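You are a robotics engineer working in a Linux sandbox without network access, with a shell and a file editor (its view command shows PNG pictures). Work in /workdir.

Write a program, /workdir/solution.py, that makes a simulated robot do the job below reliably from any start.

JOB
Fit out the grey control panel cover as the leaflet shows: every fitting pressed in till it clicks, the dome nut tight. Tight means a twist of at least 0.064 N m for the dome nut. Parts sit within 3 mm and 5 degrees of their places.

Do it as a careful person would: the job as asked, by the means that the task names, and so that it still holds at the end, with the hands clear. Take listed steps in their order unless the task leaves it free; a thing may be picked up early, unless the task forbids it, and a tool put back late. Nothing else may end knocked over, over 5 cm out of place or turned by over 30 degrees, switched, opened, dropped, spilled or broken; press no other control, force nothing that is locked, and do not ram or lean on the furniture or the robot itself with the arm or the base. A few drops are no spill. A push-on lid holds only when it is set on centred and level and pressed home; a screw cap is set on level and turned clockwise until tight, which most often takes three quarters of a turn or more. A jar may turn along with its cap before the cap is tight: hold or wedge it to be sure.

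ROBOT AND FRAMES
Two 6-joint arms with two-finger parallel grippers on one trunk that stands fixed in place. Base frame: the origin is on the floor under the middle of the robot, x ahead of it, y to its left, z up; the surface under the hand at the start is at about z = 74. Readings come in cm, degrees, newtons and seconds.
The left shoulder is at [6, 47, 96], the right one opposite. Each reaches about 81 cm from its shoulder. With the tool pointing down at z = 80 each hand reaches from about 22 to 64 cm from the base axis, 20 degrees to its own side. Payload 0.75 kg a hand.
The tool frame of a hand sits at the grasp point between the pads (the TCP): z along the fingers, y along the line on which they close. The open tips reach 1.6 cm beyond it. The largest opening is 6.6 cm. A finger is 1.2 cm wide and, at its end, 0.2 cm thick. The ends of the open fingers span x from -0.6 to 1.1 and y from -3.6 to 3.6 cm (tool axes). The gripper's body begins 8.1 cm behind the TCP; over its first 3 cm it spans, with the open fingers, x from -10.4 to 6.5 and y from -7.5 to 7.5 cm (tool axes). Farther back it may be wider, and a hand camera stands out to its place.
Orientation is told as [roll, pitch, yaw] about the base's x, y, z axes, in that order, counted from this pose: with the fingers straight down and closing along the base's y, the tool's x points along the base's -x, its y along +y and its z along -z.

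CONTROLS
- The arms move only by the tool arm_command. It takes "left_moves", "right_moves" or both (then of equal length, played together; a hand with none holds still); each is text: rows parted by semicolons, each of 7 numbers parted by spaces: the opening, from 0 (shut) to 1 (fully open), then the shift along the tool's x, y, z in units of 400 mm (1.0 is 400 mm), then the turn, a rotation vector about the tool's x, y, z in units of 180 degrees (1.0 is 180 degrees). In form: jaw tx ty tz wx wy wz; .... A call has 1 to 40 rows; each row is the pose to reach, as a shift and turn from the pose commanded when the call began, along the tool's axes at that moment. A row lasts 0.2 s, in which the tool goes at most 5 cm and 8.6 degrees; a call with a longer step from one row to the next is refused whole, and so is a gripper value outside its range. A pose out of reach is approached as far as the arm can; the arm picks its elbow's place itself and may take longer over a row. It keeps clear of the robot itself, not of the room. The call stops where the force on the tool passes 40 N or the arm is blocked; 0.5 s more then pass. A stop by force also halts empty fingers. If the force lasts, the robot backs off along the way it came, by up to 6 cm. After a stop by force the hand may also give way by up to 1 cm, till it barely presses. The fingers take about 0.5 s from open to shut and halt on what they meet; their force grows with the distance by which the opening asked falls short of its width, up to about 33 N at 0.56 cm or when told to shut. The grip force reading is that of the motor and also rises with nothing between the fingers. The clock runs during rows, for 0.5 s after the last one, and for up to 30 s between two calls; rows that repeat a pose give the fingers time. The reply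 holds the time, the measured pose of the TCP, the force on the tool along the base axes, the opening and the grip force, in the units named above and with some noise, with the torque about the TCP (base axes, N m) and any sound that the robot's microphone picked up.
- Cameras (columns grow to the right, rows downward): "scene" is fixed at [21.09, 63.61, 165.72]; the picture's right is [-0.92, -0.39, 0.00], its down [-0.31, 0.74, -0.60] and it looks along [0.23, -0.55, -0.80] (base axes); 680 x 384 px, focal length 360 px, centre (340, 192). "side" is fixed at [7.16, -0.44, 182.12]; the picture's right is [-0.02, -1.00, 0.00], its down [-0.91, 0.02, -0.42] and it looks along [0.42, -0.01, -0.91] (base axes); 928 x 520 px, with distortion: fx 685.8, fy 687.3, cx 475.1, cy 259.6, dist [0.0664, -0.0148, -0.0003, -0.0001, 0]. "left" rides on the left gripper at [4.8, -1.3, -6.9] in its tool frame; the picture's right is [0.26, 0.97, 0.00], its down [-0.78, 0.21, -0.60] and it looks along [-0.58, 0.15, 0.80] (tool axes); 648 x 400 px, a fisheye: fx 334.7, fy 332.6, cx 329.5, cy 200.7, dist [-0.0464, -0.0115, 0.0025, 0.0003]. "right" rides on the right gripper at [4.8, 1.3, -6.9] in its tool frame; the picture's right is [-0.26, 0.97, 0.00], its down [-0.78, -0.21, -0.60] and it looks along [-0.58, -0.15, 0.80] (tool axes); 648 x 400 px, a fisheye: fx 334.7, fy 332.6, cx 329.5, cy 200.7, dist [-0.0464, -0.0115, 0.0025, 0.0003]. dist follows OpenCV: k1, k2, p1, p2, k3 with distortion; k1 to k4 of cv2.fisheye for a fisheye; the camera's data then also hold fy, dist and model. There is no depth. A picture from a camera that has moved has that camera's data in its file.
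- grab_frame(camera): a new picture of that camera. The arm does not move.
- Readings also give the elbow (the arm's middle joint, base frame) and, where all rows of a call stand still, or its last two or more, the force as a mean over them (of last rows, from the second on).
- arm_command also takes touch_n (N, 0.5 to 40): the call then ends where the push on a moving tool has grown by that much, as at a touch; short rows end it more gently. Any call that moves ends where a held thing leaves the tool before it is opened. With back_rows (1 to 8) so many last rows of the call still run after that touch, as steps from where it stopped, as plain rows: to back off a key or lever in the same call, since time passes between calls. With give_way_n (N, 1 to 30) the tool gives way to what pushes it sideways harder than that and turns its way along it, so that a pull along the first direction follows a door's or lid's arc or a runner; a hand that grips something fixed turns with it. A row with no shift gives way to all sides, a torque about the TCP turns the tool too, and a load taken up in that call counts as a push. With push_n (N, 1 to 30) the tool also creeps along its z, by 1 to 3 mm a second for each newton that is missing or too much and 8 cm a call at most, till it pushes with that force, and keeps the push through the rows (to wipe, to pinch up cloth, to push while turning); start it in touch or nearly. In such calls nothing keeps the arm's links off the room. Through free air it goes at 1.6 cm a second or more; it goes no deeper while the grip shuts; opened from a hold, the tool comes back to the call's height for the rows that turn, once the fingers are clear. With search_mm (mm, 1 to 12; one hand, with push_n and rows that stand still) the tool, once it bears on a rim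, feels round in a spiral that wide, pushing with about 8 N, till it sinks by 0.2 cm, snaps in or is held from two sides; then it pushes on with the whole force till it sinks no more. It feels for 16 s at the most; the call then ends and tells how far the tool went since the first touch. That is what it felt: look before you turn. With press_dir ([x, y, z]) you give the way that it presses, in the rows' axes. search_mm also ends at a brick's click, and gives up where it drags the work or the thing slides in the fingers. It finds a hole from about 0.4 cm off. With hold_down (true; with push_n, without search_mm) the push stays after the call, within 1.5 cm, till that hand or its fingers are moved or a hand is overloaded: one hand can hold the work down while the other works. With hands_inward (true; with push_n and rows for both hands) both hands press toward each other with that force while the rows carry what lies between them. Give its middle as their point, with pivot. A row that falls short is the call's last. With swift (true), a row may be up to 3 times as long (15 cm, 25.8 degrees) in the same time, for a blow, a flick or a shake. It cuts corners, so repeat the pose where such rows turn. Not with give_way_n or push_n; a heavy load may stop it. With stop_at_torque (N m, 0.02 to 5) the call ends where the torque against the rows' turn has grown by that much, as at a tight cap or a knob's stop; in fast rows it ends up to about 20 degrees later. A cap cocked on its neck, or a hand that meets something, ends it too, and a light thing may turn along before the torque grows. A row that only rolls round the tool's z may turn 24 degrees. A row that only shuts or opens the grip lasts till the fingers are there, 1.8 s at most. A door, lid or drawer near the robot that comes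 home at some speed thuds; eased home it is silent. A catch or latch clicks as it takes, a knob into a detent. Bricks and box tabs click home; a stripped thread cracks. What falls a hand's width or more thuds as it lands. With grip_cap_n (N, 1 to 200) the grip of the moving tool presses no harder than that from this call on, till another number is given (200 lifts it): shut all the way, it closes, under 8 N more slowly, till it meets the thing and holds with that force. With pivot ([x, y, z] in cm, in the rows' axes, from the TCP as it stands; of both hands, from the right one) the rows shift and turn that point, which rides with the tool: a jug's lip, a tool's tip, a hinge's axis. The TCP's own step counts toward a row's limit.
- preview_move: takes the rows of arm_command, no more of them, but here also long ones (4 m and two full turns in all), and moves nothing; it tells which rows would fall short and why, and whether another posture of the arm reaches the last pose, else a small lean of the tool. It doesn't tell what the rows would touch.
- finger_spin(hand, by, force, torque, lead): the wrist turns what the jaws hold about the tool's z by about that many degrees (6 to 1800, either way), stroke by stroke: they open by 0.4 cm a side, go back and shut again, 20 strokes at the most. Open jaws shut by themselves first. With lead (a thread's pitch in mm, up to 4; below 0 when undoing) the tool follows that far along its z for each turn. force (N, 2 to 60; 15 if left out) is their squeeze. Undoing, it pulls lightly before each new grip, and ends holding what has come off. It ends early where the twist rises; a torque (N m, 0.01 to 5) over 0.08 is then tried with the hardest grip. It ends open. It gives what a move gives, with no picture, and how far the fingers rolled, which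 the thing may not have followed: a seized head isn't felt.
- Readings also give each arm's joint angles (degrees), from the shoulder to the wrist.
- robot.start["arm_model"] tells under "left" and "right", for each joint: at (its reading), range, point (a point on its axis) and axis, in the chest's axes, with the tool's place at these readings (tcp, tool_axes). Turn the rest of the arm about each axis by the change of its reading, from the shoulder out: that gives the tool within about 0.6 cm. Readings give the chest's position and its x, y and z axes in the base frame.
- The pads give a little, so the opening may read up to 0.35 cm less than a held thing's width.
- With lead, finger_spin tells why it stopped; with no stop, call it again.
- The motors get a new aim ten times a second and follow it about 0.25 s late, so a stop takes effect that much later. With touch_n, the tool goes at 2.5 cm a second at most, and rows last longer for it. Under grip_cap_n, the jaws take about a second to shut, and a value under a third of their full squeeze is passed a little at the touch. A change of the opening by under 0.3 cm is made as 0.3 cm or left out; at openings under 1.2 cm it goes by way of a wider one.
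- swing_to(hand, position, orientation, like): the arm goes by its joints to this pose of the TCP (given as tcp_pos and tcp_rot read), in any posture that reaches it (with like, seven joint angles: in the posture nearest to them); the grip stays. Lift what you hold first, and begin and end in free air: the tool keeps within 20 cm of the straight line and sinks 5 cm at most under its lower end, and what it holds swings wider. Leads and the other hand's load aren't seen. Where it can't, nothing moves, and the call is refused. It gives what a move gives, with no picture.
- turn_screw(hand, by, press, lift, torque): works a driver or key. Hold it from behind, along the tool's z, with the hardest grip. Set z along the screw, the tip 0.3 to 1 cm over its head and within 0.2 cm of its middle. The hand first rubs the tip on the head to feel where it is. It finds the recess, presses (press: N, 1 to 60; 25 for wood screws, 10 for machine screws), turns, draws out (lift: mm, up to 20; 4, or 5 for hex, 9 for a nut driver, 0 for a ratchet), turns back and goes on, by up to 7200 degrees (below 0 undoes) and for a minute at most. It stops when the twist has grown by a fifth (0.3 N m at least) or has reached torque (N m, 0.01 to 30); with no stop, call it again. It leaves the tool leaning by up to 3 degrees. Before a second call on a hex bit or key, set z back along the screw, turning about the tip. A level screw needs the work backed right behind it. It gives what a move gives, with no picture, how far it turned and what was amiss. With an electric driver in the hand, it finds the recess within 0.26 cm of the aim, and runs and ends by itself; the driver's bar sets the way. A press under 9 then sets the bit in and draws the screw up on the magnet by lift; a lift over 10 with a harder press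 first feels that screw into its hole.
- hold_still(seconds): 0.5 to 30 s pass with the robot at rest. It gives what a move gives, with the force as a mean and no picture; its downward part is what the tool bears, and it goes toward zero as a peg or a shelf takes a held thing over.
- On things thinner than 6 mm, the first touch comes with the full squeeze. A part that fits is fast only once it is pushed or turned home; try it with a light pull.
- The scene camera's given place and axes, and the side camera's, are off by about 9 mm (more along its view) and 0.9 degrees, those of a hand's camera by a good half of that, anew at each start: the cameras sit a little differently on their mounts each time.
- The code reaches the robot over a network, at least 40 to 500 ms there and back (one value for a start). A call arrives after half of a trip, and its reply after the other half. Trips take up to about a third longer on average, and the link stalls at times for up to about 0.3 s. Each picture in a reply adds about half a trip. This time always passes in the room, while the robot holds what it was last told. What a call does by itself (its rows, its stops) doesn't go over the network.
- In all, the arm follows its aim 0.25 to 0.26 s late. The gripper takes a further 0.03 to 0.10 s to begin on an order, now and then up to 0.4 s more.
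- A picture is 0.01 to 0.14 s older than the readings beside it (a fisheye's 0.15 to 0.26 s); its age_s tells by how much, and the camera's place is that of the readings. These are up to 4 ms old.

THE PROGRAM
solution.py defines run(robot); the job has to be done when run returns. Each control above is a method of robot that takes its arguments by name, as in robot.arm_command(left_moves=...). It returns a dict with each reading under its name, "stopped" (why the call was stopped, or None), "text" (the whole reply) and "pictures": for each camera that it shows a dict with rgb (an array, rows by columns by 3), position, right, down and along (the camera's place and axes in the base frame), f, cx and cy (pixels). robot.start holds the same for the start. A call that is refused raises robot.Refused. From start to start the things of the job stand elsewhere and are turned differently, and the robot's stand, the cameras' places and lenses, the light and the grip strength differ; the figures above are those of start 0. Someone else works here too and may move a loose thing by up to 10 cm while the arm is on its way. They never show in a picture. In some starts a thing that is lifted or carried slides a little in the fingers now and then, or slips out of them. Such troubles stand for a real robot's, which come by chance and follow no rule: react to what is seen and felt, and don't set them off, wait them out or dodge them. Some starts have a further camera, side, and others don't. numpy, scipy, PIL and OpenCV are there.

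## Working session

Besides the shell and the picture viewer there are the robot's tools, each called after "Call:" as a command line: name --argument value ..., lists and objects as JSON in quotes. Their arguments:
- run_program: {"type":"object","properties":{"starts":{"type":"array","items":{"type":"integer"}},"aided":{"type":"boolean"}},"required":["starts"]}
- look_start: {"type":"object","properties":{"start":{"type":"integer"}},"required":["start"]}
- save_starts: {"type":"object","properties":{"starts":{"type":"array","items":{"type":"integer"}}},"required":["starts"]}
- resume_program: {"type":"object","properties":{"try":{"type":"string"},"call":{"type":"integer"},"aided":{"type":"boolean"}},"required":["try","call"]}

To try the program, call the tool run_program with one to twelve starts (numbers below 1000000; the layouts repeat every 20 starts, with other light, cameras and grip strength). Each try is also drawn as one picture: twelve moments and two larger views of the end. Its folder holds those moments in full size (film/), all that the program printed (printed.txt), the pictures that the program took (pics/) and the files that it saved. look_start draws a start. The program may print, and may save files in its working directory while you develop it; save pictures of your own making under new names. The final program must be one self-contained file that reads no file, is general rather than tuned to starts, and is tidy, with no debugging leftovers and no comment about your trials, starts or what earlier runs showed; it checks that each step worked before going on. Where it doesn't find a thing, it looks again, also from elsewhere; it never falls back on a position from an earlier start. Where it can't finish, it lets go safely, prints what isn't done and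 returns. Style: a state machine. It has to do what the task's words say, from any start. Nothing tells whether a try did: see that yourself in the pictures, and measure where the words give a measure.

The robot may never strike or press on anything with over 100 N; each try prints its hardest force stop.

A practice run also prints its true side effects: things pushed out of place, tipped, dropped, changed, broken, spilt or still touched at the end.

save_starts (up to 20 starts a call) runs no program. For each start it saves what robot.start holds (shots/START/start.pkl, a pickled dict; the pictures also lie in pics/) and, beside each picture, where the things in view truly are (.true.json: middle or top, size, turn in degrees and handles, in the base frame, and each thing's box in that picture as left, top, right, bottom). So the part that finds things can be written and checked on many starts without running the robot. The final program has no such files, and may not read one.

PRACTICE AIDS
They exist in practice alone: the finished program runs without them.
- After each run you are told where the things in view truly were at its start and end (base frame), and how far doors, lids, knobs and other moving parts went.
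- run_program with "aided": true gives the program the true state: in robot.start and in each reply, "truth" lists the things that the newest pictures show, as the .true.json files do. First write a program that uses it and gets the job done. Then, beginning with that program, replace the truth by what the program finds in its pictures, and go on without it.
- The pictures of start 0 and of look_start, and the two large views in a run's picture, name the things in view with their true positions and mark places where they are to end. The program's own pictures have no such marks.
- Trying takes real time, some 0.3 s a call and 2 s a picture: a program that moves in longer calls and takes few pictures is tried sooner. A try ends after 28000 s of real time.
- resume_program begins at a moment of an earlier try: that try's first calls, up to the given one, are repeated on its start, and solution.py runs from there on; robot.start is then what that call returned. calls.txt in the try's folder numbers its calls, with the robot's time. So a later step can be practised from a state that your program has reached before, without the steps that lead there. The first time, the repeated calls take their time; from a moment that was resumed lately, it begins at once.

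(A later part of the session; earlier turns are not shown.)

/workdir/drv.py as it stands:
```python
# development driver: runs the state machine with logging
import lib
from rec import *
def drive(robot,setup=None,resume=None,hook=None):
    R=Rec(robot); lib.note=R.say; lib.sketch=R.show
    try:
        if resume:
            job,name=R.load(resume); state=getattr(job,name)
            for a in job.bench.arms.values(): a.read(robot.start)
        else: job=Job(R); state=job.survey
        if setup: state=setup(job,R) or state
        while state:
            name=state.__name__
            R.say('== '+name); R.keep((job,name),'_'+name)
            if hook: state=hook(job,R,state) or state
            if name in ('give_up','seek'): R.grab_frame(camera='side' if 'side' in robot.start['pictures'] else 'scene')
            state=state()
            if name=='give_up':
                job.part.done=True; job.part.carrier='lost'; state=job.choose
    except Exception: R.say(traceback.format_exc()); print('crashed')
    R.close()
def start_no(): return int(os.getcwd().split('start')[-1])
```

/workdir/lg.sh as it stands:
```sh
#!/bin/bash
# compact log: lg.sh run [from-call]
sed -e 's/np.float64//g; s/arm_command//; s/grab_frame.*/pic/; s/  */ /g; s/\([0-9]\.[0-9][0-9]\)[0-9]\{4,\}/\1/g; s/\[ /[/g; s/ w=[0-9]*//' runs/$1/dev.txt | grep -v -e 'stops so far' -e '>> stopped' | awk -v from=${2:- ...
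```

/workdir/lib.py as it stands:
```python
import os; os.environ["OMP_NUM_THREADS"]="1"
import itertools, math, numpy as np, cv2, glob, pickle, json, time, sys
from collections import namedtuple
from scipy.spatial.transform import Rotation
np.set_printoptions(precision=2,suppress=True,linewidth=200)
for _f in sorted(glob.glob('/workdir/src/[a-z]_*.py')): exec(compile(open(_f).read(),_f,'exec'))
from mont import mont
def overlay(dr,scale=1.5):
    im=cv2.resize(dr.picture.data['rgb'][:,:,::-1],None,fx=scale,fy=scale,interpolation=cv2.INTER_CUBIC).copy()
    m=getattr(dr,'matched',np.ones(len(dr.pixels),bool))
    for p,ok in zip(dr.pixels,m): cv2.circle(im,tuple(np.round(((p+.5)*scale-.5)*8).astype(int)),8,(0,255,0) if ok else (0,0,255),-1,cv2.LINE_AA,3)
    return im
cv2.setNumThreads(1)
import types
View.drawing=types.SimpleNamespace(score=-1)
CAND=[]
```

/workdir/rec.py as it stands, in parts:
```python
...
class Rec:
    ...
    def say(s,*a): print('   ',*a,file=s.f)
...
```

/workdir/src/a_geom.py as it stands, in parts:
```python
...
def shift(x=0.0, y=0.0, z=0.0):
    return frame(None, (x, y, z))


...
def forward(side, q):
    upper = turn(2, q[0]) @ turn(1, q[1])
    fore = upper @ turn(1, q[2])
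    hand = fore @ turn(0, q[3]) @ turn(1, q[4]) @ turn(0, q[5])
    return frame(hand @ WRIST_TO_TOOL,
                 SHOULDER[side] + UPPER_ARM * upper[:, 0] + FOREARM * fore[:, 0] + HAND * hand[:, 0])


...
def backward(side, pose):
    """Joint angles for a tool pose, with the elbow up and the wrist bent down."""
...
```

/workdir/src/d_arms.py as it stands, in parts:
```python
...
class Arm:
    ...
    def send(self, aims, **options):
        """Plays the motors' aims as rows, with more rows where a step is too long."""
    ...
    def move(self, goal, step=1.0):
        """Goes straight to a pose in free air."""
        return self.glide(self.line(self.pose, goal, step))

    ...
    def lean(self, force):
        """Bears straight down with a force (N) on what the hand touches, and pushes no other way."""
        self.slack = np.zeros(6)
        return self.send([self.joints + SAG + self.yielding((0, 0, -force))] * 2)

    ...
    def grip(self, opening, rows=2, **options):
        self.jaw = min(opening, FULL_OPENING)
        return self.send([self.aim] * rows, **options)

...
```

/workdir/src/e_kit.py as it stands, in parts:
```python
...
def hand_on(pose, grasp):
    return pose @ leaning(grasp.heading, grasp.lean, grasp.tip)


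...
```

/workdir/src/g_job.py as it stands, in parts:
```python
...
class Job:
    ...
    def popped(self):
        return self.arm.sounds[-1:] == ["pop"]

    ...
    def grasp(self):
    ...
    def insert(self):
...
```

```bash
cd /workdir && grep -n "RESULT gland again\|== start_nut\|RESULT nut" runs/037_start212/dev.txt runs/037_start200/dev.txt runs/037_start204/dev.txt runs/037_start218/dev.txt | cut -c1-150; W=190 ./lg.sh 037_start212 400 520 | grep -v '^#.*left_moves\|^#.*right_moves' | head -120
```

```text
runs/037_start212/dev.txt:995:    == start_nut
runs/037_start212/dev.txt:1063:    RESULT gland again True 533
runs/037_start212/dev.txt:1105:    RESULT gland again True 758
runs/037_start212/dev.txt:1154:    RESULT gland again False 801
runs/037_start212/dev.txt:1203:    RESULT gland again False 848
runs/037_start212/dev.txt:1243:    RESULT gland again True 915
runs/037_start212/dev.txt:1303:    RESULT gland again True 1054
runs/037_start212/dev.txt:1365:    RESULT gland again True 1097
runs/037_start212/dev.txt:1469:    RESULT nut True 1203 ['pop', 'snap', 'pop', 'snap', 'pop', 'snap', 'pop', 'snap', 'pop', 'snap']
runs/037_start200/dev.txt:1180:    == start_nut
runs/037_start200/dev.txt:1223:    RESULT gland again True 252
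runs/037_start200/dev.txt:1273:    RESULT gland again True 476
runs/037_start200/dev.txt:1315:    RESULT gland again True 701
runs/037_start200/dev.txt:1404:    RESULT nut True 1080 ['pop', 'snap', 'pop', 'snap', 'pop', 'snap']
runs/037_start204/dev.txt:985:    == start_nut
runs/037_start204/dev.txt:1028:    RESULT gland again True 238
runs/037_start204/dev.txt:1139:    RESULT nut True 1083 ['pop', 'snap']
runs/037_start218/dev.txt:1739:    == start_nut
runs/037_start218/dev.txt:1766:    RESULT gland again True 243
runs/037_start218/dev.txt:1795:    RESULT gland again True 468
runs/037_start218/dev.txt:1836:    RESULT gland again True 1007
runs/037_start218/dev.txt:1874:    RESULT nut True 1085 ['pop', 'snap', 'pop', 'snap', 'pop', 'snap']
#400 t=818.8 l rows 3 p[57.97, 4.44, 82.27] F[-3.9, 2.4, 5.0] w5.54 g0
#401 t=820.4 l rows 4 p[57.85, 4.32, 84.21] F[5.0, -3.1, -7.2] w5.54 g0
 RESULT pushed bezel True
 == choose
 PLAN nut left 0.1 Grasp(heading=(157.5), lean=0, tip=array([-0.26, 0.11, 0.3 ]), width=2.5, cost=0.0) 1.4
 == approach
#402 t=826.4 l rows 26 p[49.7, 44.6, 80.81] F[1.31, 0.34, 4.04] w3.96 g0
#403 t=827.3 l rows 1 p[49.68, 44.6, 80.79] F[0.49, 0.23, 4.01] w3.96 g0
#404 t=827.3 pic
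 left 0.86 surprise 1.2
 part 0.75 off [-0.08 0. 0.01 0.03 0.02 -0.06]
 miss [0.06 -0.05 -0.15 -0.96 0.04 0.29]
#405 t=829.3 l rows 4 p[49.59, 44.48, 78.16] F[3.1, 0.6, 4.8] w3.96 g0
 down [-0.01 -0.07 -0.02]
 == grasp
#406 t=831.6 {'grip_cap_n': 10} l rows 2 p[49.43, 44.47, 77.96] F[-1.52, 0.34, 3.47] w2.44 g9
 opening 2.44 for 2.5
 slip [-0.14 0.15 -0.21 -0.06 -0.03 -0.02]
 == carry
#407 t=837.0 l rows 23 p[48.19, 13.3, 84.39] F[2.47, -2.49, 4.37] w2.44 g8
 == aim
#408 t=837.9 l rows 1 p[48.18, 13.31, 84.36] F[3.21, -2.57, 3.73] w2.44 g9
#409 t=837.9 pic
 held 0.92 [-0.03 0. 0.02 -0.03 -0.21 0.01]
 cover 0.86 surprise 1.3
 vs survey [0.05 -0.07 -0. 0.11 -0.05 0.22] change [-0.04 0.09 -0.02]
#410 t=840.0 l rows 3 p[48.02, 13.42, 83.57] F[4.0, -2.6, 4.5] w2.44 g9
 == insert
#411 t=843.6 l rows 14 p[48.02, 13.43, 82.3] F[3.0, -1.9, 8.9] w2.44 g8
 peck [0. 0.] landed [0.02 0.06 -0.01 0.04 0.09 -0.23] depth 0.41 Fz 9
 == start_nut
#412 t=845.3 l rows 5 p[48.02, 13.44, 82.3] F[-10.8, 8.1, 5.1] w2.44 g9
 landed [0.02 0.07 -0.01 0.04 0.09 -0.13] [-10.8 8.1 5.1]
 == regrip
#413 t=846.5 l rows 2 p[47.93, 13.51, 82.31] F[-10.2, 8.0, -0.8] w2.44 g9
#414 t=847.9 l rows 2 p[47.94, 13.49, 82.33] F[-6.7, 5.81, -0.89] w3.86 g0
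#415 t=849.2 l rows 3 p[47.99, 13.45, 83.25] F[2.2, -2.0, -7.8] w3.86 g0
#416 t=851.5 l rows 8 p[48.12, 13.28, 83.73] F[14.2, -12.5, -3.0] w3.86 g0
#417 t=853.3 l rows 5 p[48.13, 13.17, 82.64] F[3.0, -2.0, 5.2] w3.86 g0
#418 t=855.4 {'grip_cap_n': 5} l rows 2 p[48.05, 13.22, 82.43] F[-0.88, 0.56, 2.91] w2.48 g7
 regrip [0.03 -0.07 0.03] [-0.08 0.05 -0.21] 2.48 []
#419 t=856.6 l rows 2 p[48.04, 13.22, 82.42] F[11.2, -9.8, 3.8] w2.48 g7
#420 t=857.8 {'grip_cap_n': 200} l rows 2 p[48.02, 13.23, 82.43] F[6.01, -4.89, 0.86] w2.41 g31
 == screw
#421 t=859.1 l rows 2 p[47.99, 13.25, 82.41] F[7.8, -5.7, 15.9] w2.41 g31
#422 t=870.0 {'stop_at_torque': 0.13} l rows 29 p[48.15, 13.36, 82.25] F[6.4, -4.0, 14.1] w2.41 g31
 turned 289 [0.06 0.11 1.67] Fz 14 T 0.13 lag 0.4 2.41 [] False
 == screw
 == regrip
#423 t=871.2 l rows 2 p[48.13, 13.36, 82.28] F[-3.1, 2.1, -0.4] w2.41 g31
#424 t=872.5 l rows 2 p[48.18, 13.32, 82.27] F[3.52, -2.75, 1.16] w3.80 g0
#425 t=874.1 l rows 4 p[48.13, 13.39, 83.21] F[-0.4, -0.7, -7.4] w3.80 g0
#426 t=878.1 l rows 16 p[48.3, 13.24, 83.77] F[0.3, -0.1, -4.1] w3.80 g0
#427 t=880.1 l rows 6 p[48.14, 13.37, 82.7] F[4.1, -2.3, 3.7] w3.80 g0
#428 t=882.7 {'grip_cap_n': 5} l rows 2 p[48.04, 13.31, 82.61] F[-1.37, 1.35, 3.52] w2.48 g7
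 regrip [0.05 0.13 0.09] [-0.1 -0.06 -0.09] 2.48 []
#429 t=883.9 l rows 2 p[47.99, 13.32, 82.62] F[-5.4, 5.1, -1.1] w2.48 g7
#430 t=885.0 {'grip_cap_n': 200} l rows 2 p[48.0, 13.31, 82.61] F[9.17, -7.73, 2.75] w2.41 g31
 == screw
#431 t=886.2 l rows 2 p[47.99, 13.32, 82.59] F[0.2, 0.3, 11.4] w2.41 g31
#432 t=897.4 {'stop_at_torque': 0.13} l rows 32 p[48.04, 13.42, 82.36] F[11.7, -8.4, 14.3] w2.41 g30
 >> heard: pop
 turned 604 [-0.06 0.17 1.78] Fz 14 T 0.10 lag 0.8 2.41 ['pop'] False
 == screw
 == press_gland
#433 t=898.6 l rows 2 p[48.03, 13.44, 82.38] F[-6.5, 6.7, 3.7] w2.41 g30
#434 t=901.4 l rows 10 p[48.03, 13.57, 82.41] F[3.7, -2.6, 8.1] w2.41 g31
#435 t=902.6 l rows 2 p[48.02, 13.59, 82.46] F[-8.3, 7.3, -3.3] w2.41 g31
#436 t=904.0 l rows 2 p[48.01, 13.64, 82.47] F[-4.68, 3.93, -0.59] w2.81 g0
 >> heard: snap
#437 t=905.7 l rows 5 p[48.01, 13.63, 81.72] F[1.0, -1.3, 3.5] w2.81 g0
 on gland 0.97 [1. -1.3 3.5] 2.81
 RESULT gland again True 533
#438 t=906.9 l rows 2 p[48.05, 13.61, 82.16] F[0.3, 1.6, -7.1] w2.81 g0
 == regrip
#439 t=908.1 l rows 2 p[48.14, 13.53, 82.19] F[8.1, -7.2, 0.1] w2.81 g0
#440 t=909.4 l rows 2 p[48.14, 13.56, 82.18] F[3.42, -2.72, -0.13] w3.80 g0
#441 t=911.0 l rows 4 p[48.17, 13.49, 83.15] F[0.3, 0.4, -7.1] w3.80 g0
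#442 t=914.2 l rows 12 p[48.21, 13.48, 83.39] F[-2.3, 1.7, -5.0] w3.80 g0
#443 t=915.9 l rows 5 p[48.14, 13.24, 82.78] F[6.0, -4.3, 2.3] w3.80 g0
#444 t=918.6 {'grip_cap_n': 5} l rows 2 p[48.02, 13.28, 82.52] F[4.33, -3.44, 1.96] w2.48 g7
 regrip [0.04 0. 0.17] [-0.12 0.04 -0.26] 2.48 ['pop', 'snap']
#445 t=919.8 l rows 2 p[48.02, 13.28, 82.53] F[2.7, -2.4, -0.2] w2.48 g7
#446 t=920.9 {'grip_cap_n': 200} l rows 2 p[48.03, 13.29, 82.52] F[9.65, -8.03, 2.45] w2.41 g31
 == screw
#447 t=922.1 l rows 2 p[47.98, 13.31, 82.5] F[6.2, -4.8, 11.8] w2.41 g31
#448 t=933.3 {'stop_at_torque': 0.13} l rows 30 p[48.07, 13.42, 82.34] F[8.0, -5.3, 13.7] w2.41 g31
 >> heard: pop
 turned 829 [-0.02 0.17 1.76] Fz 14 T 0.09 lag 0.3 2.41 ['pop', 'snap', 'pop'] False
 == screw
 == press_gland
#449 t=934.5 l rows 2 p[48.07, 13.44, 82.36] F[-4.5, 4.7, 3.5] w2.41 g31
#450 t=937.2 l rows 10 p[48.08, 13.59, 82.35] F[8.3, -4.9, 7.5] w2.41 g31
#451 t=938.4 l rows 2 p[48.08, 13.59, 82.36] F[12.0, -9.3, 3.5] w2.41 g32
#452 t=939.6 l rows 2 p[48.06, 13.63, 82.36] F[3.61, -2.56, 0.13] w2.81 g0
 >> heard: snap
#453 t=941.4 l rows 5 p[48.01, 13.67, 81.82] F[2.4, -1.6, 4.5] w2.81 g0
 on gland 1.06 [2.4 -1.6 4.5] 2.81
 RESULT gland again True 758
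#454 t=942.5 l rows 2 p[48.01, 13.67, 82.62] F[6.3, -5.0, -5.2] w2.81 g0
 == regrip
#455 t=943.7 l rows 2 p[47.98, 13.57, 82.75] F[-1.7, -0.2, -0.1] w2.81 g0
#456 t=945.0 l rows 2 p[47.98, 13.6, 82.74] F[1.07, -0.87, 0.39] w3.80 g0
#457 t=946.4 l rows 3 p[47.99, 13.62, 83.75] F[2.0, -2.7, -6.8] w3.80 g0
#458 t=949.5 l rows 12 p[48.03, 13.52, 84.06] F[-2.2, 2.6, -5.8] w3.80 g0
#459 t=951.6 l rows 7 p[48.15, 13.26, 82.7] F[-10.8, 9.4, 1.9] w3.80 g0
#460 t=953.8 {'grip_cap_n': 5} l rows 2 p[48.1, 12.82, 82.6] F[-6.0, 4.86, 1.53] w2.44 g7
 regrip [0.06 0.01 0.1 ] [-0.04 -0.42 -0.11] 2.44 ['pop', 'snap', 'pop', 'snap']
#461 t=955.0 l rows 2 p[48.09, 12.82, 82.6] F[-4.3, 3.3, -0.5] w2.44 g7
#462 t=956.7 {'grip_cap_n': 200} l rows 2 p[47.87, 12.46, 82.66] F[-0.49, -0.8, -0.15] w1.88 g30
 >> heard: pop
 == screw
 == press_gland
#463 t=957.9 l rows 2 p[47.87, 12.43, 82.62] F[9.2, -8.1, 6.7] w1.88 g30
#464 t=960.6 l rows 10 p[47.31, 12.41, 82.51] F[-4.4, 2.9, 9.6] w1.78 g26
#465 t=961.7 l rows 2 p[47.23, 12.38, 82.58] F[-8.5, 7.1, 1.8] w1.72 g24
#466 t=962.9 l rows 2 p[47.32, 12.34, 82.58] F[0.61, -0.19, 1.15] w2.71 g0
#467 t=964.9 l rows 6 p[47.21, 12.43, 81.69] F[2.6, -2.4, 4.8] w2.71 g0
 on gland 0.92 [2.6 -2.4 4.8] 2.71
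#468 t=966.4 l rows 4 p[46.75, 12.66, 80.7] F[-1.3, 0.9, 9.4] w2.74 g1
```

```bash
cd /workdir && cat rec.py nutx.py; cat src/b_model.py
```

```text
# development recorder
from lib import *
import os, traceback
class Rec:
    def __init__(s,robot,base=0):
        s._r=robot; s.start=robot.start; s.Refused=robot.Refused; s.n=base; s.f=open('dev.txt','a',buffering=1); s.t=robot.start['time_s']; s.w0=time.time(); s.hist=[]
    def say(s,*a): print('   ',*a,file=s.f)
    def __getattr__(s,name):
        if name.startswith('_'): raise AttributeError(name)
        def call(**kw):
            rep=getattr(s._r,name)(**kw); s.n+=1
            s.t=rep.get('time_s',s.t)
            opts={k:v for k,v in kw.items() if not k.endswith('_moves')}
            line='#%d t=%.1f w=%.0f %s %s'%(s.n,s.t,time.time()-s.w0,name,opts or '')
            hs=[k[:-6] for k in kw if k.endswith('_moves')]+([kw['hand']] if 'hand' in kw else [])
            for h in hs:
                line+=' %s rows %d p%s F%s w%.2f g%.0f'%(h[0],kw.get(h+'_moves','').count(';')+1,rep[h+'_tcp_pos'],rep.get(h+'_mean force',rep[h+'_ft_force']),rep[h+'_gripper_width'],rep[h+'_grasp_force'])
            if rep.get('stopped'): line+=' STOP '+str(rep['stopped'])
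            if name!='grab_frame':
                for l in rep['text'].split('\n'):
                    if l.strip() and not l.startswith(('left_','right_','time_s','chest','left joints','right joints')): line+='\n      >> '+l[:300]
            print(line,file=s.f)
            s.hist.append((s.n,name,kw,{k:v for k,v in rep.items() if k!='pictures'}))
            return rep
        return call
    def show(s,view,tag): 
        os.makedirs('ov',exist_ok=True)
        if hasattr(view.drawing,'pixels'): cv2.imwrite('ov/%03d_%s.jpg'%(s.n,tag),overlay(view.drawing,1.5),[1,88])
    def keep(s,obj,tag=''):
        os.makedirs('st',exist_ok=True)
        class P(pickle.Pickler):
            def persistent_id(self,o): return 'robot' if o is s else None
        with open('st/%03d%s.pkl'%(s.n,tag),'wb') as f: P(f).dump(obj)
    def load(s,path):
        class U(pickle.Unpickler):
            def persistent_load(self,i): return s
        s.n=int(os.path.basename(path)[:-4].split('_')[0])
        return U(open(path,'rb')).load()
    def close(s): pickle.dump(s.hist,open('hist.pkl','wb'))
from drv import *
def gl(rep):
    for t in rep.get('truth',[]):
        if 'gland' in t['name']: return t['centre'][2],t['yaw'],t['tilt']
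class X:
    def __init__(s,job,R): s.job,s.R,s.arm=job,R,job.arm; s.turned=0
    def st(s,tag,rep):
        a=s.arm
        s.R.say('EXP',tag,'%.0f'%s.turned,s.job.offset()[:3],'Fz %.0f'%a.force[2],'T %.2f'%rep['left_wrist_torque'][2],'lag %.1f'%(a.aim[5]-a.joints[5]),a.sounds,gl(rep),'w',a.opening,'g',rep['left_grasp_force'],'STOP' if rep['stopped'] else '')
        return rep
    def land(s,push=8):
        a=s.arm; a.grip(0,grip_cap_n=200)
        a.settle(s.job.raised(1.25),0.08,0.2,3)
        s.st('land',a.follow(a.line(a.pose,s.job.raised(0.4),0.15),push=push)); s.push=push
    def stroke(s,step=10,to=150,sink=0.0,**kw):
        a=s.arm; q=a.joints[5]; ang=np.arange(step,to-q+1e-6,step)
        down=a.joints_for(shift(z=-1)@a.pose)-a.joints
        rep=a.send([a.aim+ROLL*x+down*sink*x/360 for x in ang],**kw); s.turned+=a.joints[5]-q
        return s.st('stroke',rep)
    def ease(s,push=2):
        a=s.arm; a.slack=np.zeros(6)
        s.st('ease',a.send([a.joints+SAG+a.yielding((0,0,-push))]*2))
    def back(s,by=300,w=3.8):
        a=s.arm; a.grip(w); s.st('back',a.send([a.aim-ROLL*by]*2))
    def pull(s):
        a=s.arm; a.relax(); rest=a.aim
        for f in (4,6,8,10,13):
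            s.st('pull %d'%f,a.send([rest+a.yielding((0,0,f))]*3))
            if a.sounds: break
        a.send([rest]*2); a.relax()
    def corners(s):
        a,job,R=s.arm,s.job,s.R
        s.st('open',a.grip(4.5))
        a.move(shift(z=2.5)@a.pose)
        g=[p for p in job.bench.parts if p.kind=='gland'][0]
        seat=job.bench.place('cover')@g.seat
        goal=min((seat@leaning(h,0,(0,0,1.0)) for h in (45,135,225,315)),key=lambda p:abs(backward('left',p)[5]-90))
        a.jaw=2.85; a.move(shift(z=2.5)@goal); R.grab_frame(camera='left'); a.settle(shift(z=.6)@goal,.06,.1,3); s.st('on',a.reach(goal)); rest=a.aim
        R.grab_frame(camera='left')
        for f in (8,16,24,30):
            s.st('press %d'%f,a.send([rest+a.yielding((0,0,-f))]*3))
            if a.sounds[-1]=='snap': break
        s.st('rest',a.send([rest]*2)); s.st('up',a.move(shift(z=2.5)@goal))
# ------------------------------------------------------------------ shapes
# A fitting's frame lies in the middle of the face that it rests on, with z up
# and x as on its board. Boards and cover have theirs on their top face.

COLOURS = {
    "table": (124, 143, 116), "finger": (42, 38, 34), "cover": (215, 195, 175), "dark": (35, 22, 12),
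    "board": (196, 150, 105), "board side": (99, 77, 56), "glass": (53, 71, 64), "green": (70, 143, 63),
    "black": (70, 61, 57), "black side": (38, 29, 23), "white": (283, 278, 264), "white side": (181, 154, 129),
    "steel": (185, 167, 147), "steel side": (142, 121, 100), "grey": (119, 112, 108), "grey side": (64, 56, 51),
    "orange": (265, 156, 67), "orange side": (137, 61, 11), "blue": (93, 124, 190), "blue side": (39, 43, 60),
    "teal": (69, 166, 159), "teal side": (48, 89, 78), "yellow": (269, 211, 43), "yellow side": (170, 120, 9),
    "red": (202, 53, 41), "amber": (195, 146, 34), "chrome side": (190, 165, 140), "cover side": (128, 116, 104),
    "slot": (35, 22, 12),
}

Patch = namedtuple("Patch", "shapes colour trust", defaults=(1.0,))


def disc(z, radius, corners=28):
    angles = np.linspace(0, 2 * np.pi, corners, endpoint=False)
    radius *= 1.004 if corners > 8 else 1.0
    return np.column_stack([radius * np.cos(angles), radius * np.sin(angles), np.full(corners, float(z))])


def oblong(z, half_x, half_y, corner=0.0):
    points = []
    for quarter, (sx, sy) in enumerate(((1, 1), (-1, 1), (-1, -1), (1, -1))):
        for a in np.linspace(0, np.pi / 2, 1 if corner == 0 else 3 if corner < 0.5 else 5) + quarter * np.pi / 2:
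            points.append((sx * (half_x - corner) + corner * np.cos(a), sy * (half_y - corner) + corner * np.sin(a), z))
    return np.array(points, float)


def at_height(points, z):
    return points * (1, 1, 0) + (0, 0, z)


def block(top, base, colour, trust=1.0):
    return [Patch([np.vstack([top, at_height(top, base)])], colour + " side", 0.7 * trust), Patch([top], colour, trust)]


def pillow(half, base, top, bevel, colour):
    """A box (two half sizes) or a cylinder (one) with rounded edges."""
    rings = []
    for angle in np.radians([0, 45, 90]):
        inset, rise = bevel * (1 - math.cos(angle)), bevel * (1 - math.sin(angle))
        sizes = [size - inset for size in half]
        rings += [disc(z, *sizes) if len(half) == 1 else oblong(z, *sizes, bevel - inset + 1e-3)
                  for z in (top - rise, base + rise)]
    return [Patch([np.vstack(rings)], colour + " side"), Patch([rings[2]], colour, 0.4)]


def dome(radius, base, shoulder, top, colour):
    rings = [disc(shoulder + (top - shoulder) * math.sin(a), radius * math.cos(a)) for a in np.radians([0, 20, 40, 60, 78])]
    return [Patch([np.vstack([disc(base, radius)] + rings)], colour)]


def bore(top, base, colour="dark"):
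    return [Patch([top, at_height(top, base)], colour)]


def placed(patches, pose):
    return [p._replace(shapes=[apply(pose, s) for s in p.shapes]) for p in patches]


def lamp(colour):
    return block(disc(0.25, 1.05), 0, "chrome", 0.0)[:1] + dome(0.935, 0.26, 0.965, 1.645, colour)


LOOKS = {
    "rivet": pillow((0.8,), 0, 1.0, 0.11, "blue"),
    "grille": pillow((2.03, 2.835), 0, 1.0, 0.23, "white")
    + [Patch([oblong(1.03, 0.15, 2.19) + (0.597 * k, 0, 0)], "slot", 0.5) for k in range(-2, 3)],
    "grommet": block(disc(1.0, 1.35), 0, "black") + [Patch([disc(1.0, 0.595)], "dark", 0.5)],
    "red lamp": lamp("red"), "yellow lamp": lamp("amber"), "green lamp": lamp("green"),
    "key": pillow((1.21, 1.61), 0, 0.99, 0.19, "black") + pillow((0.77, 1.165), 0.88, 1.37, 0.19, "orange"),
    "gland": pillow((1.31, 1.31), 0, 1.0, 0.2, "grey") + block(disc(1.84, 0.8), 1.0, "grey", 0.5)
    + [Patch([disc(1.84, 0.365)], "dark", 0.5)],
    "collar": block(disc(0.9, 2.19), 0, "yellow") + [Patch([disc(0.9, 0.935)], "yellow side")]
    + bore(disc(0.9, 0.935), -0.8),
    "bezel": block(oblong(0.98, 2.785, 4.485), 0, "black") + bore(oblong(0.98, 1.625, 3.335), -1.05, "board side"),
    "nut": [Patch([np.vstack([disc(0, 1.365, 6), disc(1.23, 1.365, 6)])], "steel side", 0.7)]
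    + block(disc(1.81, 1.155), 1.23, "steel") + [Patch([disc(1.81, 0.39)], "board side")],
    "stop button": dome(1.575, 0.44, 1.5, 1.85, "red"),
    "window": pillow((2.135, 3.805), 0, 0.975, 0.22, "teal") + [Patch([oblong(1.0, 1.505, 3.21)], "glass")],
}

BOARDS = {side: placed(block(oblong(0, 12.18, 10.48, 0.8), -2, "board", 0.5), shift(-7.51, y))
          for side, y in (("left", 6.0), ("right", -6.0))}
COVER = oblong(0, 10.27, 17.3, 1.7)

# The fittings in the leaflet's order: step, kind, board, place on it, place in the cover.
KIT = (
    (2, "rivet", "left", (-17.3, -1.0), (7.8, 14.8)), (2, "rivet", "left", (-17.5, 4.0), (-7.8, 14.8)),
    (2, "rivet", "right", (-17.3, 1.0), (7.8, -14.8)), (2, "rivet", "right", (-17.3, -4.0), (-7.8, -14.8)),
    (3, "grille", "left", (0.0, 0.0), (5.3, 9.5)), (3, "grommet", "left", (-7.0, 11.0), (0.0, 13.5)),
    (3, "grille", "right", (0.0, 0.0), (5.3, -9.5)), (3, "grommet", "right", (-7.0, -4.5), (0.0, -13.5)),
    (4, "red lamp", "right", (-7.0, 1.5), (-0.6, 4.5)), (4, "green lamp", "left", (-7.0, 4.0), (-0.6, -4.5)),
    (4, "yellow lamp", "left", (-7.0, -1.5), (-0.6, 0.0)),
    (5, "key", "left", (-12.3, -0.5), (-6.2, 2.6)), (5, "key", "right", (-12.3, 0.5), (-6.2, -2.6)),
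    (6, "gland", "left", (-12.7, 6.0), (-5.2, 9.0)), (6, "bezel", "left", (0.0, 10.5), (5.3, 0.0)),
    (6, "collar", "right", (-8.0, -12.2), (-5.2, -9.0)),
    (7, "nut", "left", (-15.0, 12.2), (-5.2, 9.0)), (7, "stop button", "right", (-15.5, -11.5), (-5.2, -9.0)),
    (7, "window", "right", (0.0, -11.0), (5.3, 0.0)),
)
HOLES = {
    "rivet": disc(0, 0.405), "grille": oblong(0, 1.58, 2.43), "grommet": disc(0, 0.98), "red lamp": disc(0, 0.79),
    "yellow lamp": disc(0, 0.79), "green lamp": disc(0, 0.79), "key": oblong(0, 0.88, 1.28),
    "gland": oblong(0, 0.925, 0.925), "bezel": oblong(0, 2.19, 3.92), "collar": disc(0, 1.38),
    "stop button": disc(0, 0.935), "window": oblong(0, 1.625, 3.2),
}


def hole(kind):
    return [Patch([HOLES[kind]], "cover side", 0.8)] + bore(HOLES[kind], -0.39)


def peg(kind, length):
    """The part of a fitting that goes into its hole."""
    rim = HOLES[kind]
    inward = np.sign(rim) if len(rim) == 4 else rim / np.linalg.norm(rim[0])
    colour = "black side" if "lamp" in kind or kind == "stop button" else LOOKS[kind][0].colour
    return [Patch([np.vstack([at_height(rim - inset * inward, z) for inset, z in (
        (0.055, 0.3), (0.055, 0.12 - length), (0.17, -length))])], colour)]


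FINGERTIP = np.array([0.28, 0.0, 1.62])      # middle of the fingers' ends, in the tool's frame


def fingers(opening):
    """Both fingers in the tool's frame: a wedge, its round knuckle and its root."""
    wedge = [(x, y, 1.62) for x in (0.78, -0.22) for y in (0.0, 0.17)]
    wedge += [(1.93, 0.62, -4.09), (1.82, 2.47, -3.65), (-3.31, 0.85, -6.93), (-3.31, 2.8, -6.93),
              (1.24, 0.8, -6.13), (1.24, 2.8, -6.13)]
    knuckle = [(1.62 + 1.08 * math.cos(a), y, -5.02 + 1.08 * math.sin(a))
               for a in np.radians([-60, -30, 0, 20, 40, 60, 80, 180]) for y in (0.75, 2.53)]
    root = [(x, y, z) for x, z in ((1.85, -6.1), (-2.1, -5.9), (-2.3, -9.0), (1.85, -8.0)) for y in (0.9, 3.5)]
    return [Patch([(np.array(points) + (0, opening / 2, 0)) * (1, side, 1)], "finger", trust)
            for side in (1, -1) for points, trust in ((wedge, 1.0), (knuckle, 0.3), (root, 0.0))]


def hand_points(opening):
    """Points on the fingers, the camera and the gripper's body that must not run into anything."""
    wedge = np.linspace([(0.78, 0.17, 1.62), (-0.22, 0.17, 1.62)], [(2.7, 2.5, -4.5), (-2.5, 2.5, -4.5)], 7)
    wedge = wedge.reshape(-1, 3) + (0, opening / 2, 0)
    body = list(itertools.product((-10.6, -5, 0, 6.7), (-7.5, -4, 0, 4, 7.5), (-7.6, -12.6)))
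    return np.vstack([wedge, wedge * (1, -1, 1), body, [(6.3, y, -5.9) for y in (-3, 0, 3)]])
```

```bash
cd /workdir && grep -l finger_spin runs/*/dev.txt runs/*/calls.txt 2>/dev/null | head; grep -n finger_spin *.py | head; ls runs | head -60 | tr '\n' ' '; ls runs/037_start212/st | sed -n '/nut\|regrip/p' | tr '\n' ' '; ls runs/037_start200/st | sed -n '/nut\|regrip/p' | tr '\n' ' '
```

```text
runs/009_start9/dev.txt
runs/009_start9/calls.txt
002_start1 003_start0 004_start0 004_start1 004_start2 005_start0 006_start0 007_start0 008_start0 008_start1 008_start2 008_start3 008_start4 008_start6 009_start0 009_start1 009_start10 009_start15 009_start7 009_start9 010_start15 011_start15 012_start9 013_start15 014_start15 015_start9 016_start0 016_start1 016_start10 016_start15 016_start17 016_start2 016_start3 016_start7 017_start10 017_start3 018_start3 019_start3 020_start3 021_start3 022_start3 023_start3 024_start3 025_start3 026_start3 027_start3 028_start104 028_start105 028_start106 028_start108 028_start111 028_start112 028_start113 028_start114 028_start115 028_start116 028_start118 028_start119 029_start118 030_start121 411_start_nut.pkl 412_regrip.pkl 422_regrip.pkl 438_regrip.pkl 454_regrip.pkl 473_regrip.pkl 492_regrip.pkl 508_regrip.pkl 530_regrip.pkl 553_regrip.pkl 468_start_nut.pkl 469_regrip.pkl 485_regrip.pkl 504_regrip.pkl 520_regrip.pkl 530_regrip.pkl 
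```

```bash
cd /workdir && W=170 ./lg.sh 037_start212 463 600 | grep -v '^#.* l rows 2 ' | head -150
```

```text
#464 t=960.6 l rows 10 p[47.31, 12.41, 82.51] F[-4.4, 2.9, 9.6] w1.78 g26
#467 t=964.9 l rows 6 p[47.21, 12.43, 81.69] F[2.6, -2.4, 4.8] w2.71 g0
 on gland 0.92 [2.6 -2.4 4.8] 2.71
#468 t=966.4 l rows 4 p[46.75, 12.66, 80.7] F[-1.3, 0.9, 9.4] w2.74 g1
 force 12 [46.23 13.07 79.26] [-1.3 0.9 9.4]
#469 t=968.0 l rows 4 p[46.77, 12.64, 80.68] F[-4.1, 3.6, 16.5] w2.71 g0
 force 18 [46.25 13.05 79.24] [-4.1 3.6 16.5]
#470 t=969.6 l rows 4 p[46.76, 12.66, 80.67] F[-5.7, 6.3, 21.4] w2.74 g0
 force 24 [46.23 13.06 79.23] [-5.7 6.3 21.4]
#471 t=971.2 l rows 4 p[46.77, 12.66, 80.65] F[-3.1, 3.7, 27.1] w2.74 g0
 force 30 [46.24 13.05 79.21] [-3.1 3.7 27.1]
#472 t=972.6 l rows 3 p[46.76, 12.65, 80.72] F[5.4, -5.3, -1.3] w2.71 g0
 RESULT gland again False 801
 == regrip
#476 t=977.8 l rows 4 p[46.66, 12.7, 82.3] F[1.7, -1.0, -7.5] w3.83 g0
#477 t=979.4 l rows 4 p[46.6, 12.17, 82.68] F[-2.2, 0.5, -6.0] w3.83 g0
#478 t=982.0 l rows 9 p[48.22, 12.86, 83.07] F[-4.3, 4.0, 1.0] w3.83 g0
 regrip [0.13 -0.37 0.46] [-0.02 -0.18 0.01] 2.18 ['pop', 'snap', 'pop', 'snap', 'pop']
 == screw
 == press_gland
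#483 t=990.5 l rows 10 p[47.36, 11.94, 82.78] F[10.1, -8.4, 2.0] w0.00 g26 STOP stopped in row 7 (left hand): the held thing left the tool; the commanded pose is now the 
#486 t=995.4 l rows 7 p[47.06, 12.04, 81.55] F[1.9, -0.9, 4.2] w2.81 g0
 on gland 0.80 [1.9 -0.9 4.2] 2.81
#487 t=997.0 l rows 4 p[46.77, 12.22, 80.67] F[5.3, -3.9, 11.7] w2.84 g1
 force 12 [46.34 12.55 79.23] [5.3 -3.9 11.7]
#488 t=998.6 l rows 4 p[46.77, 12.23, 80.66] F[-3.8, 2.5, 16.4] w2.84 g1
 force 18 [46.34 12.55 79.22] [-3.8 2.5 16.4]
#489 t=1000.2 l rows 4 p[46.78, 12.22, 80.64] F[7.0, -5.5, 23.9] w2.84 g2
 force 24 [46.35 12.54 79.2 ] [7. -5.5 23.9]
#490 t=1001.7 l rows 4 p[46.76, 12.24, 80.63] F[1.8, -1.2, 27.8] w2.87 g2
 force 30 [46.33 12.55 79.19] [1.8 -1.2 27.8]
#491 t=1003.1 l rows 3 p[46.77, 12.23, 80.69] F[-1.3, 1.8, 1.4] w2.81 g0
 RESULT gland again False 848
 == regrip
#495 t=1007.9 l rows 3 p[46.52, 12.28, 81.81] F[0.7, -1.7, -7.3] w3.83 g0
#496 t=1009.4 l rows 4 p[46.37, 11.3, 82.25] F[15.1, -16.1, -7.1] w3.86 g1
#497 t=1012.4 l rows 11 p[48.27, 13.3, 82.9] F[4.4, -3.6, -5.3] w3.83 g0
 regrip [0.17 0.06 0.29] [-0.11 -0.21 0.08] 2.48 ['pop', 'snap', 'pop', 'snap', 'pop']
 == screw
 == press_gland
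#502 t=1021.2 l rows 10 p[47.77, 13.0, 82.79] F[0.1, -0.3, 10.5] w2.41 g31
#505 t=1025.7 l rows 7 p[47.65, 13.01, 81.8] F[2.9, -2.7, 8.0] w2.71 g0
 on gland 1.04 [2.9 -2.7 8. ] 2.71
#506 t=1027.3 l rows 4 p[47.63, 13.01, 81.66] F[4.3, -4.0, 19.7] w2.71 g0
 >> heard: snap
 force 12 [47.14 13.38 80.2 ] [4.3 -4. 19.7]
#507 t=1028.7 l rows 3 p[47.62, 13.0, 81.69] F[-0.3, -0.2, 8.8] w2.71 g0
 RESULT gland again True 915
 == regrip
#511 t=1034.2 l rows 4 p[47.42, 13.13, 82.73] F[-0.2, 0.5, -7.6] w3.80 g0
#512 t=1035.7 l rows 4 p[47.49, 13.06, 83.07] F[5.7, -3.6, -5.9] w3.80 g0
#513 t=1037.3 l rows 4 p[48.04, 13.09, 82.67] F[-11.8, 9.9, 0.4] w3.80 g0
 regrip [-0.06 -0.15 0.06] [0.04 -0.24 0. ] 2.48 ['pop', 'snap', 'pop', 'snap', 'pop', 'snap']
 == screw
#518 t=1046.4 {'stop_at_torque': 0.13} l rows 11 p[47.65, 13.48, 82.55] F[-8.5, 8.1, 18.7] w2.41 g32
 turned 1020 [-0.45 0.22 1.99] Fz 19 T 0.05 lag 0.4 2.41 ['pop', 'snap', 'pop', 'snap', 'pop', 'snap'] False
 == screw
#520 t=1062.2 {'stop_at_torque': 0.1} l rows 39 p[47.72, 13.8, 82.48] F[1.6, 0.8, 15.7] w2.41 g32
 turned 1057 [-0.38 0.53 1.92] Fz 16 T 0.11 lag 0.8 2.41 ['pop', 'snap', 'pop', 'snap', 'pop', 'snap'] False
 == screw
#522 t=1079.9 {'stop_at_torque': 0.1} l rows 39 p[47.97, 14.03, 82.43] F[9.3, -6.2, 14.0] w2.41 g32
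 turned 1095 [-0.13 0.75 1.87] Fz 14 T 0.06 lag -0.0 2.41 ['pop', 'snap', 'pop', 'snap', 'pop', 'snap'] False
 == screw
#524 t=1095.2 {'stop_at_torque': 0.1} l rows 39 p[48.25, 14.0, 82.36] F[5.5, -3.8, 11.3] w2.41 g32
 >> heard: pop
 turned 1132 [0.15 0.71 1.81] Fz 11 T 0.13 lag 0.7 2.41 ['pop', 'snap', 'pop', 'snap', 'pop', 'snap', 'pop'] False
 == screw
 == press_gland
#526 t=1099.1 l rows 10 p[47.78, 13.89, 82.44] F[-10.9, 8.6, 7.5] w2.41 g32
 >> heard: snap
#529 t=1103.2 l rows 5 p[47.66, 13.94, 81.71] F[-2.0, 2.4, 5.9] w2.81 g0
 on gland 0.99 [-2. 2.4 5.9] 2.81
 RESULT gland again True 1054
 == regrip
#533 t=1108.6 l rows 4 p[47.87, 13.88, 83.41] F[2.5, -2.4, -7.1] w3.80 g0
#534 t=1111.0 l rows 8 p[47.9, 13.8, 83.72] F[3.3, -3.2, -4.7] w3.80 g0
#535 t=1113.1 l rows 7 p[48.2, 13.16, 82.81] F[-5.3, 4.5, 2.6] w3.80 g0
 regrip [0.11 -0.07 0.19] [-0.14 -0.16 -0.07] 2.48 ['pop', 'snap', 'pop', 'snap', 'pop', 'snap', 'pop', 'snap']
 == screw
#540 t=1132.6 {'stop_at_torque': 0.1} l rows 39 p[47.78, 13.15, 82.65] F[6.0, -3.7, 17.9] w2.41 g30
 turned 1091 [-0.31 -0.1 2.06] Fz 18 T 0.13 lag 0.7 2.41 ['pop', 'snap', 'pop', 'snap', 'pop', 'snap', 'pop', 'snap'] False
 == screw
#542 t=1143.9 {'stop_at_torque': 0.1} l rows 39 p[47.64, 13.37, 82.6] F[-3.4, 2.3, 15.0] w2.41 g31
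 turned 1129 [-0.45 0.11 2.02] Fz 15 T 0.10 lag 0.3 2.41 ['pop', 'snap', 'pop', 'snap', 'pop', 'snap', 'pop', 'snap'] False
 == screw
#544 t=1158.1 {'stop_at_torque': 0.1} l rows 39 p[47.59, 13.63, 82.51] F[-3.8, 4.4, 15.6] w2.41 g31
 >> heard: pop
 turned 1166 [-0.5 0.36 1.94] Fz 16 T 0.14 lag 0.3 2.41 ['pop', 'snap', 'pop', 'snap', 'pop', 'snap', 'pop', 'snap', 'pop'] False
 == screw
 == press_gland
#546 t=1162.0 l rows 10 p[47.64, 13.28, 82.58] F[9.1, -8.3, 4.2] w2.41 g30
#549 t=1166.4 l rows 6 p[47.53, 13.37, 81.77] F[3.6, -2.4, 4.5] w2.81 g0
 on gland 1.01 [3.6 -2.4 4.5] 2.81
#550 t=1167.9 l rows 4 p[47.53, 13.35, 81.68] F[3.9, -1.9, 14.7] w2.81 g0
 force 12 [47.05 13.68 80.22] [3.9 -1.9 14.7]
#551 t=1169.5 l rows 4 p[47.56, 13.32, 81.66] F[7.7, -6.1, 23.5] w2.81 g0
 >> heard: snap
 force 18 [47.08 13.65 80.2 ] [7.7 -6.1 23.5]
#552 t=1171.0 l rows 3 p[47.54, 13.32, 81.7] F[-9.0, 7.1, 3.4] w2.81 g0
 RESULT gland again True 1097
 == regrip
#556 t=1176.1 l rows 3 p[47.42, 13.46, 83.03] F[2.1, -1.4, -6.3] w3.80 g0
#557 t=1177.7 l rows 4 p[47.49, 13.43, 83.37] F[5.6, -5.9, -3.4] w3.80 g0
#558 t=1179.6 l rows 6 p[47.95, 13.33, 82.54] F[-13.8, 11.4, 1.1] w3.80 g0
 regrip [-0.15 0.09 -0.06] [0.02 -0.02 -0. ] 2.48 ['pop', 'snap', 'pop', 'snap', 'pop', 'snap', 'pop', 'snap', 'pop', 'snap']
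 == screw
#563 t=1199.2 {'stop_at_torque': 0.1} l rows 39 p[47.92, 13.36, 82.48] F[4.0, -2.3, 15.2] w2.41 g31
 turned 1135 [-0.18 0.11 1.9 ] Fz 15 T 0.07 lag 0.6 2.41 ['pop', 'snap', 'pop', 'snap', 'pop', 'snap', 'pop', 'snap', 'pop', 'snap'] False
 == screw
#565 t=1211.4 {'stop_at_torque': 0.1} l rows 39 p[47.89, 13.42, 82.46] F[4.6, -2.6, 16.3] w2.41 g31
 turned 1172 [-0.21 0.16 1.89] Fz 16 T 0.07 lag 0.5 2.41 ['pop', 'snap', 'pop', 'snap', 'pop', 'snap', 'pop', 'snap', 'pop', 'snap'] False
 == screw
#567 t=1221.5 {'stop_at_torque': 0.1} l rows 39 p[47.87, 13.47, 82.46] F[11.3, -8.7, 4.3] w2.41 g30 STOP stopped in row 23 (left hand): the torque grew by the amount aske
 turned 1193 [-0.23 0.21 1.89] Fz 4 T -0.07 lag 0.0 2.41 ['pop', 'snap', 'pop', 'snap', 'pop', 'snap', 'pop', 'snap', 'pop', 'snap'] True
 == tighten
#569 t=1224.0 l rows 3 p[47.86, 13.49, 82.43] F[0.88, -0.71, 9.95] w2.41 g31
 twist -0.01 lag 0.92 moved -0.12 2.41
#570 t=1225.4 l rows 3 p[47.87, 13.49, 82.43] F[4.99, -3.44, 11.52] w2.41 g31
 twist 0.08 lag 1.40 moved 0.19 2.41
#571 t=1226.8 l rows 3 p[47.87, 13.5, 82.43] F[2.82, -2.13, 11.64] w2.41 g31
 twist 0.1 lag 1.38 moved 1.02 2.41
#572 t=1228.1 l rows 3 p[47.87, 13.49, 82.43] F[-2.5, 2.43, 10.41] w2.41 g31
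 twist 0.11 lag 1.36 moved 1.84 2.41
#573 t=1229.4 l rows 3 p[47.87, 13.49, 82.43] F[-2.77, 2.62, 11.21] w2.41 g31
 twist 0.09 lag 1.50 moved 2.50 2.41
#574 t=1230.8 l rows 3 p[47.87, 13.5, 82.42] F[-2.74, 2.6, 10.58] w2.41 g31
 twist 0.09 lag 1.64 moved 3.16 2.41
#575 t=1232.3 l rows 3 p[47.87, 13.5, 82.42] F[-2.75, 2.82, 10.88] w2.41 g30
 twist 0.12 lag 1.51 moved 4.09 2.41
#576 t=1233.7 l rows 3 p[47.87, 13.5, 82.42] F[-2.72, 2.59, 11.76] w2.41 g31
 twist 0.15 lag 1.49 moved 4.91 2.41
#577 t=1235.1 l rows 3 p[47.88, 13.5, 82.42] F[-2.63, 2.26, 11.45] w2.41 g31
 twist 0.09 lag 1.72 moved 5.48 2.41
#578 t=1236.5 l rows 3 p[47.88, 13.51, 82.42] F[-2.53, 2.55, 11.06] w2.41 g31
 twist 0.15 lag 1.39 moved 6.61 2.41
#579 t=1237.9 l rows 3 p[47.88, 13.51, 82.42] F[4.61, -3.82, 12.01] w2.41 g31
 twist 0.15 lag 1.67 moved 7.13 2.41
 == screw
#581 t=1240.9 {'stop_at_torque': 0.1} l rows 39 p[47.89, 13.52, 82.41] F[9.9, -6.9, 4.1] w2.41 g31 STOP stopped in row 4 (left hand): the torque grew by the amount asked;
 turned 1201 [-0.2 0.24 1.85] Fz 4 T 0.00 lag 0.0 2.41 ['pop', 'snap', 'pop', 'snap', 'pop', 'snap', 'pop', 'snap', 'pop', 'snap'] True
 == tighten
#583 t=1243.4 l rows 3 p[47.89, 13.53, 82.4] F[-1.68, 0.98, 11.09] w2.41 g31
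 twist 0.12 lag 0.61 moved 0.19 2.41
#584 t=1244.8 l rows 3 p[47.89, 13.54, 82.4] F[-1.59, 0.66, 11.57] w2.41 g31
 twist 0.12 lag 0.68 moved 0.92 2.41
#585 t=1246.2 l rows 3 p[47.89, 13.54, 82.39] F[4.16, -3.72, 12.4] w2.41 g31
 twist 0.26 lag 0.94 moved 1.46 2.41
#586 t=1247.5 l rows 3 p[47.89, 13.54, 82.39] F[3.99, -3.78, 12.69] w2.41 g31
 twist 0.22 lag 0.84 moved 1.57 2.41
#589 t=1251.6 l rows 4 p[47.85, 13.57, 84.77] F[0.2, -0.1, -6.5] w3.80 g0
```

```bash
cd /workdir && grep -n -A6 finger_spin runs/009_start9/dev.txt | cut -c1-330 | head -50; ls runs/037_start204/st runs/037_start218/st | grep start_nut -A1
cat > nuty.py <<'EOF'
from drv import *
import types
def until_done(job,R,state):
    if state.__name__ in ('choose','give_up','seek','finish'):
        R.say('END',state.__name__,job.arm.sounds); raise StopIteration
def variant(grip,lean,stroke=400):
    def setup(job,R):
        def regrip(self):
            arm, width = self.arm, self.plan.grasp.width
            back = NUT_PERIOD * ((arm.joints[5] + ROLL_RANGE) // NUT_PERIOD)
            joints = backward(arm.side, shift(z=0.1) @ hand_on(self.seat, self.plan.grasp))
            joints[5] = backward(arm.side, arm.pose)[5] - back
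            arm.lean(2.0)
            for _ in range(3):
                arm.grip(width + 1.3)
                arm.move(shift(z=1.0) @ arm.pose, 0.5)
                arm.send([arm.aim - ROLL * back] * 2)
                arm.move(forward(arm.side, joints), 0.3)
                before = arm.pose
                arm.grip(0, grip_cap_n=5)
                R.say("regrip", (before - forward(arm.side, joints))[:3, 3], (arm.pose - before)[:3, 3], arm.opening, arm.sounds)
                if arm.opening < width + 0.07: break
                back = -NUT_PERIOD / 3
                joints[5] -= back
            arm.lean(2.0)
            arm.grip(0, grip_cap_n=grip)
            return self.screw
        def screw(self):
            arm, start = self.arm, self.arm.joints[5]
            if self.popped(): return self.press_gland
            if self.turned > 2 * NUT_RUN: return self.give_up
            if start > ROLL_RANGE - 20: return self.regrip
            arm.lean(lean)
            step = 10.0 if self.turned < NUT_RUN - 10 else 1.0
            angle = min(ROLL_RANGE - start, 38 * step, NUT_RUN - self.turned if step > 5 else math.inf, stroke)
            reply = arm.send([arm.aim + ROLL * a for a in np.linspace(0, angle, 2 + int(angle / step))[1:]], stop_at_torque=0.1 if step < 5 else 0.13)
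            self.turned += arm.joints[5] - start
            R.say("turned %.0f" % self.turned, (arm.pose - self.seat)[:3, 3], "Fz %.0f" % arm.force[2], "T %.2f" % arm.twist, "lag %.1f" % (arm.aim[5] - arm.joints[5]), arm.opening, arm.sounds, bool(reply["stopped"]))
            return self.tighten if reply["stopped"] or arm.twist > 0.15 else self.screw
        Job.regrip=regrip; Job.screw=screw
        return job.regrip
    return setup
EOF
cat > solution.py <<'EOF'
import sys; sys.path.insert(0,'/workdir')
from nuty import *
def run(robot): drive(robot,resume='/workdir/runs/037_start212/st/412_regrip.pkl',setup=variant(8,7),hook=until_done)
EOF
```

```text
82:#33 t=94.0 w=173 finger_spin {'hand': 'left', 'by': 1080, 'torque': 0.1, 'lead': 1.5} l rows 1 p[47.83, 13.7, 81.9] F[1.3, 0.5, 0.3] w2.56 g13 STOP the arm has no room for the strokes
83-      >> fingers rolled: 164.0
84-      >> strokes: 6
85-      >> stopped: the arm has no room for the strokes
86-    spun [  -0.02    0.09    0.08    0.28    0.86 -153.97]
87:#34 t=142.2 w=244 finger_spin {'hand': 'left', 'by': 1080, 'torque': 0.1, 'lead': 1.5} l rows 1 p[47.9, 13.72, 82.26] F[1.3, -0.9, -0.4] w2.45 g13 STOP the arm has no room for the strokes
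88-      >> fingers rolled: 125.0
89-      >> strokes: 4
90-      >> stopped: the arm has no room for the strokes
91-    spun [   0.04    0.12    0.45   -0.92    1.03 -148.2 ]
92:#35 t=170.7 w=289 finger_spin {'hand': 'left', 'by': 1080, 'torque': 0.1, 'lead': 1.5} l rows 1 p[47.98, 13.73, 82.11] F[1.3, -1.0, 0.2] w2.43 g16 STOP it has come off its thread and is still held
93-      >> heard: pop
94-      >> fingers rolled: 160.0
95-      >> strokes: 3
96-      >> stopped: it has come off its thread and is still held
97-    spun [   0.15    0.24    0.3    -0.56    1.15 -127.29]
98-    == release
419_start_nut.pkl
420_regrip.pkl
--
784_start_nut.pkl
785_regrip.pkl
```

Call:
resume_program --try "037_start212" --call 412

```text
start 212: the program ran to its end; ended at 998 s after 63 calls; force stops 2, the hardest at 41 N; side effects: none; picture: runs/038_start212/film.png
truly, at the start (base frame, cm): stop collar middle [39.9, -36.9, 76.2], turned -107.0 degrees; display bezel middle [64.9, 43.4, 76.2], turned -89.0 degrees; vent grille middle [65.1, 32.9, 76.2], turned -89.0 degrees; vent grille middle [51.2, -27.7, 76.2], turned -107.0 degrees; lamp lens middle [45.0, -24.1, 76.4], turned -107.0 degrees; lamp lens middle [58.1, 31.3, 76.4], turned -89.0 degrees; lamp lens middle [58.0, 36.8, 76.4], turned -89.0 degrees; push key middle [52.8, 32.2, 76.2], turned -89.0 degrees; push key middle [39.6, -23.5, 76.2], turned -107.0 degrees; rubber grommet middle [57.9, 43.8, 76.2], turned -89.0 degrees; rubber grommet middle [43.2, -29.9, 76.2], turned -107.0 degrees; cable gland middle [52.3, 38.7, 76.5], turned -89.0 degrees; push rivet middle [47.8, 31.6, 76.0], turned -89.0 degrees; push rivet middle [47.5, 36.6, 76.0], turned -89.0 degrees; push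 rivet middle [35.0, -21.5, 76.0], turned -107.0 degrees; push rivet middle [33.5, -26.3, 76.0], turned -107.0 degrees
truly, at the end (base frame, cm): stop collar middle [48.0, -3.9, 79.2], turned -90.0 degrees; display bezel middle [58.6, 5.1, 79.2], turned -90.0 degrees; vent grille middle [58.6, 14.6, 79.2], turned -90.0 degrees; vent grille middle [58.6, -4.4, 79.2], turned -90.0 degrees; lamp lens middle [52.6, 9.6, 79.4], turned -60.0 degrees; lamp lens middle [52.6, 5.1, 79.4], turned -111.0 degrees; lamp lens middle [52.6, 0.6, 79.4], turned -130.0 degrees; push key middle [47.0, 7.7, 79.2], turned -89.0 degrees; push key middle [47.0, 2.5, 79.2], turned -90.0 degrees; rubber grommet middle [53.2, 18.6, 79.3], turned -108.0 degrees; rubber grommet middle [53.2, -8.4, 79.3], turned -85.0 degrees; cable gland middle [48.0, 14.1, 79.5], turned -90.0 degrees; push rivet middle [61.0, 19.9, 79.1], turned -91.0 degrees; push rivet middle [45.4, 19.9, 79.1], turned -109.0 degrees; push rivet middle [61.0, -9.7, 79.1], turned -135.0 degrees; push rivet middle [45.4, -9.7, 79.1], turned -100.0 degrees
crashed
```

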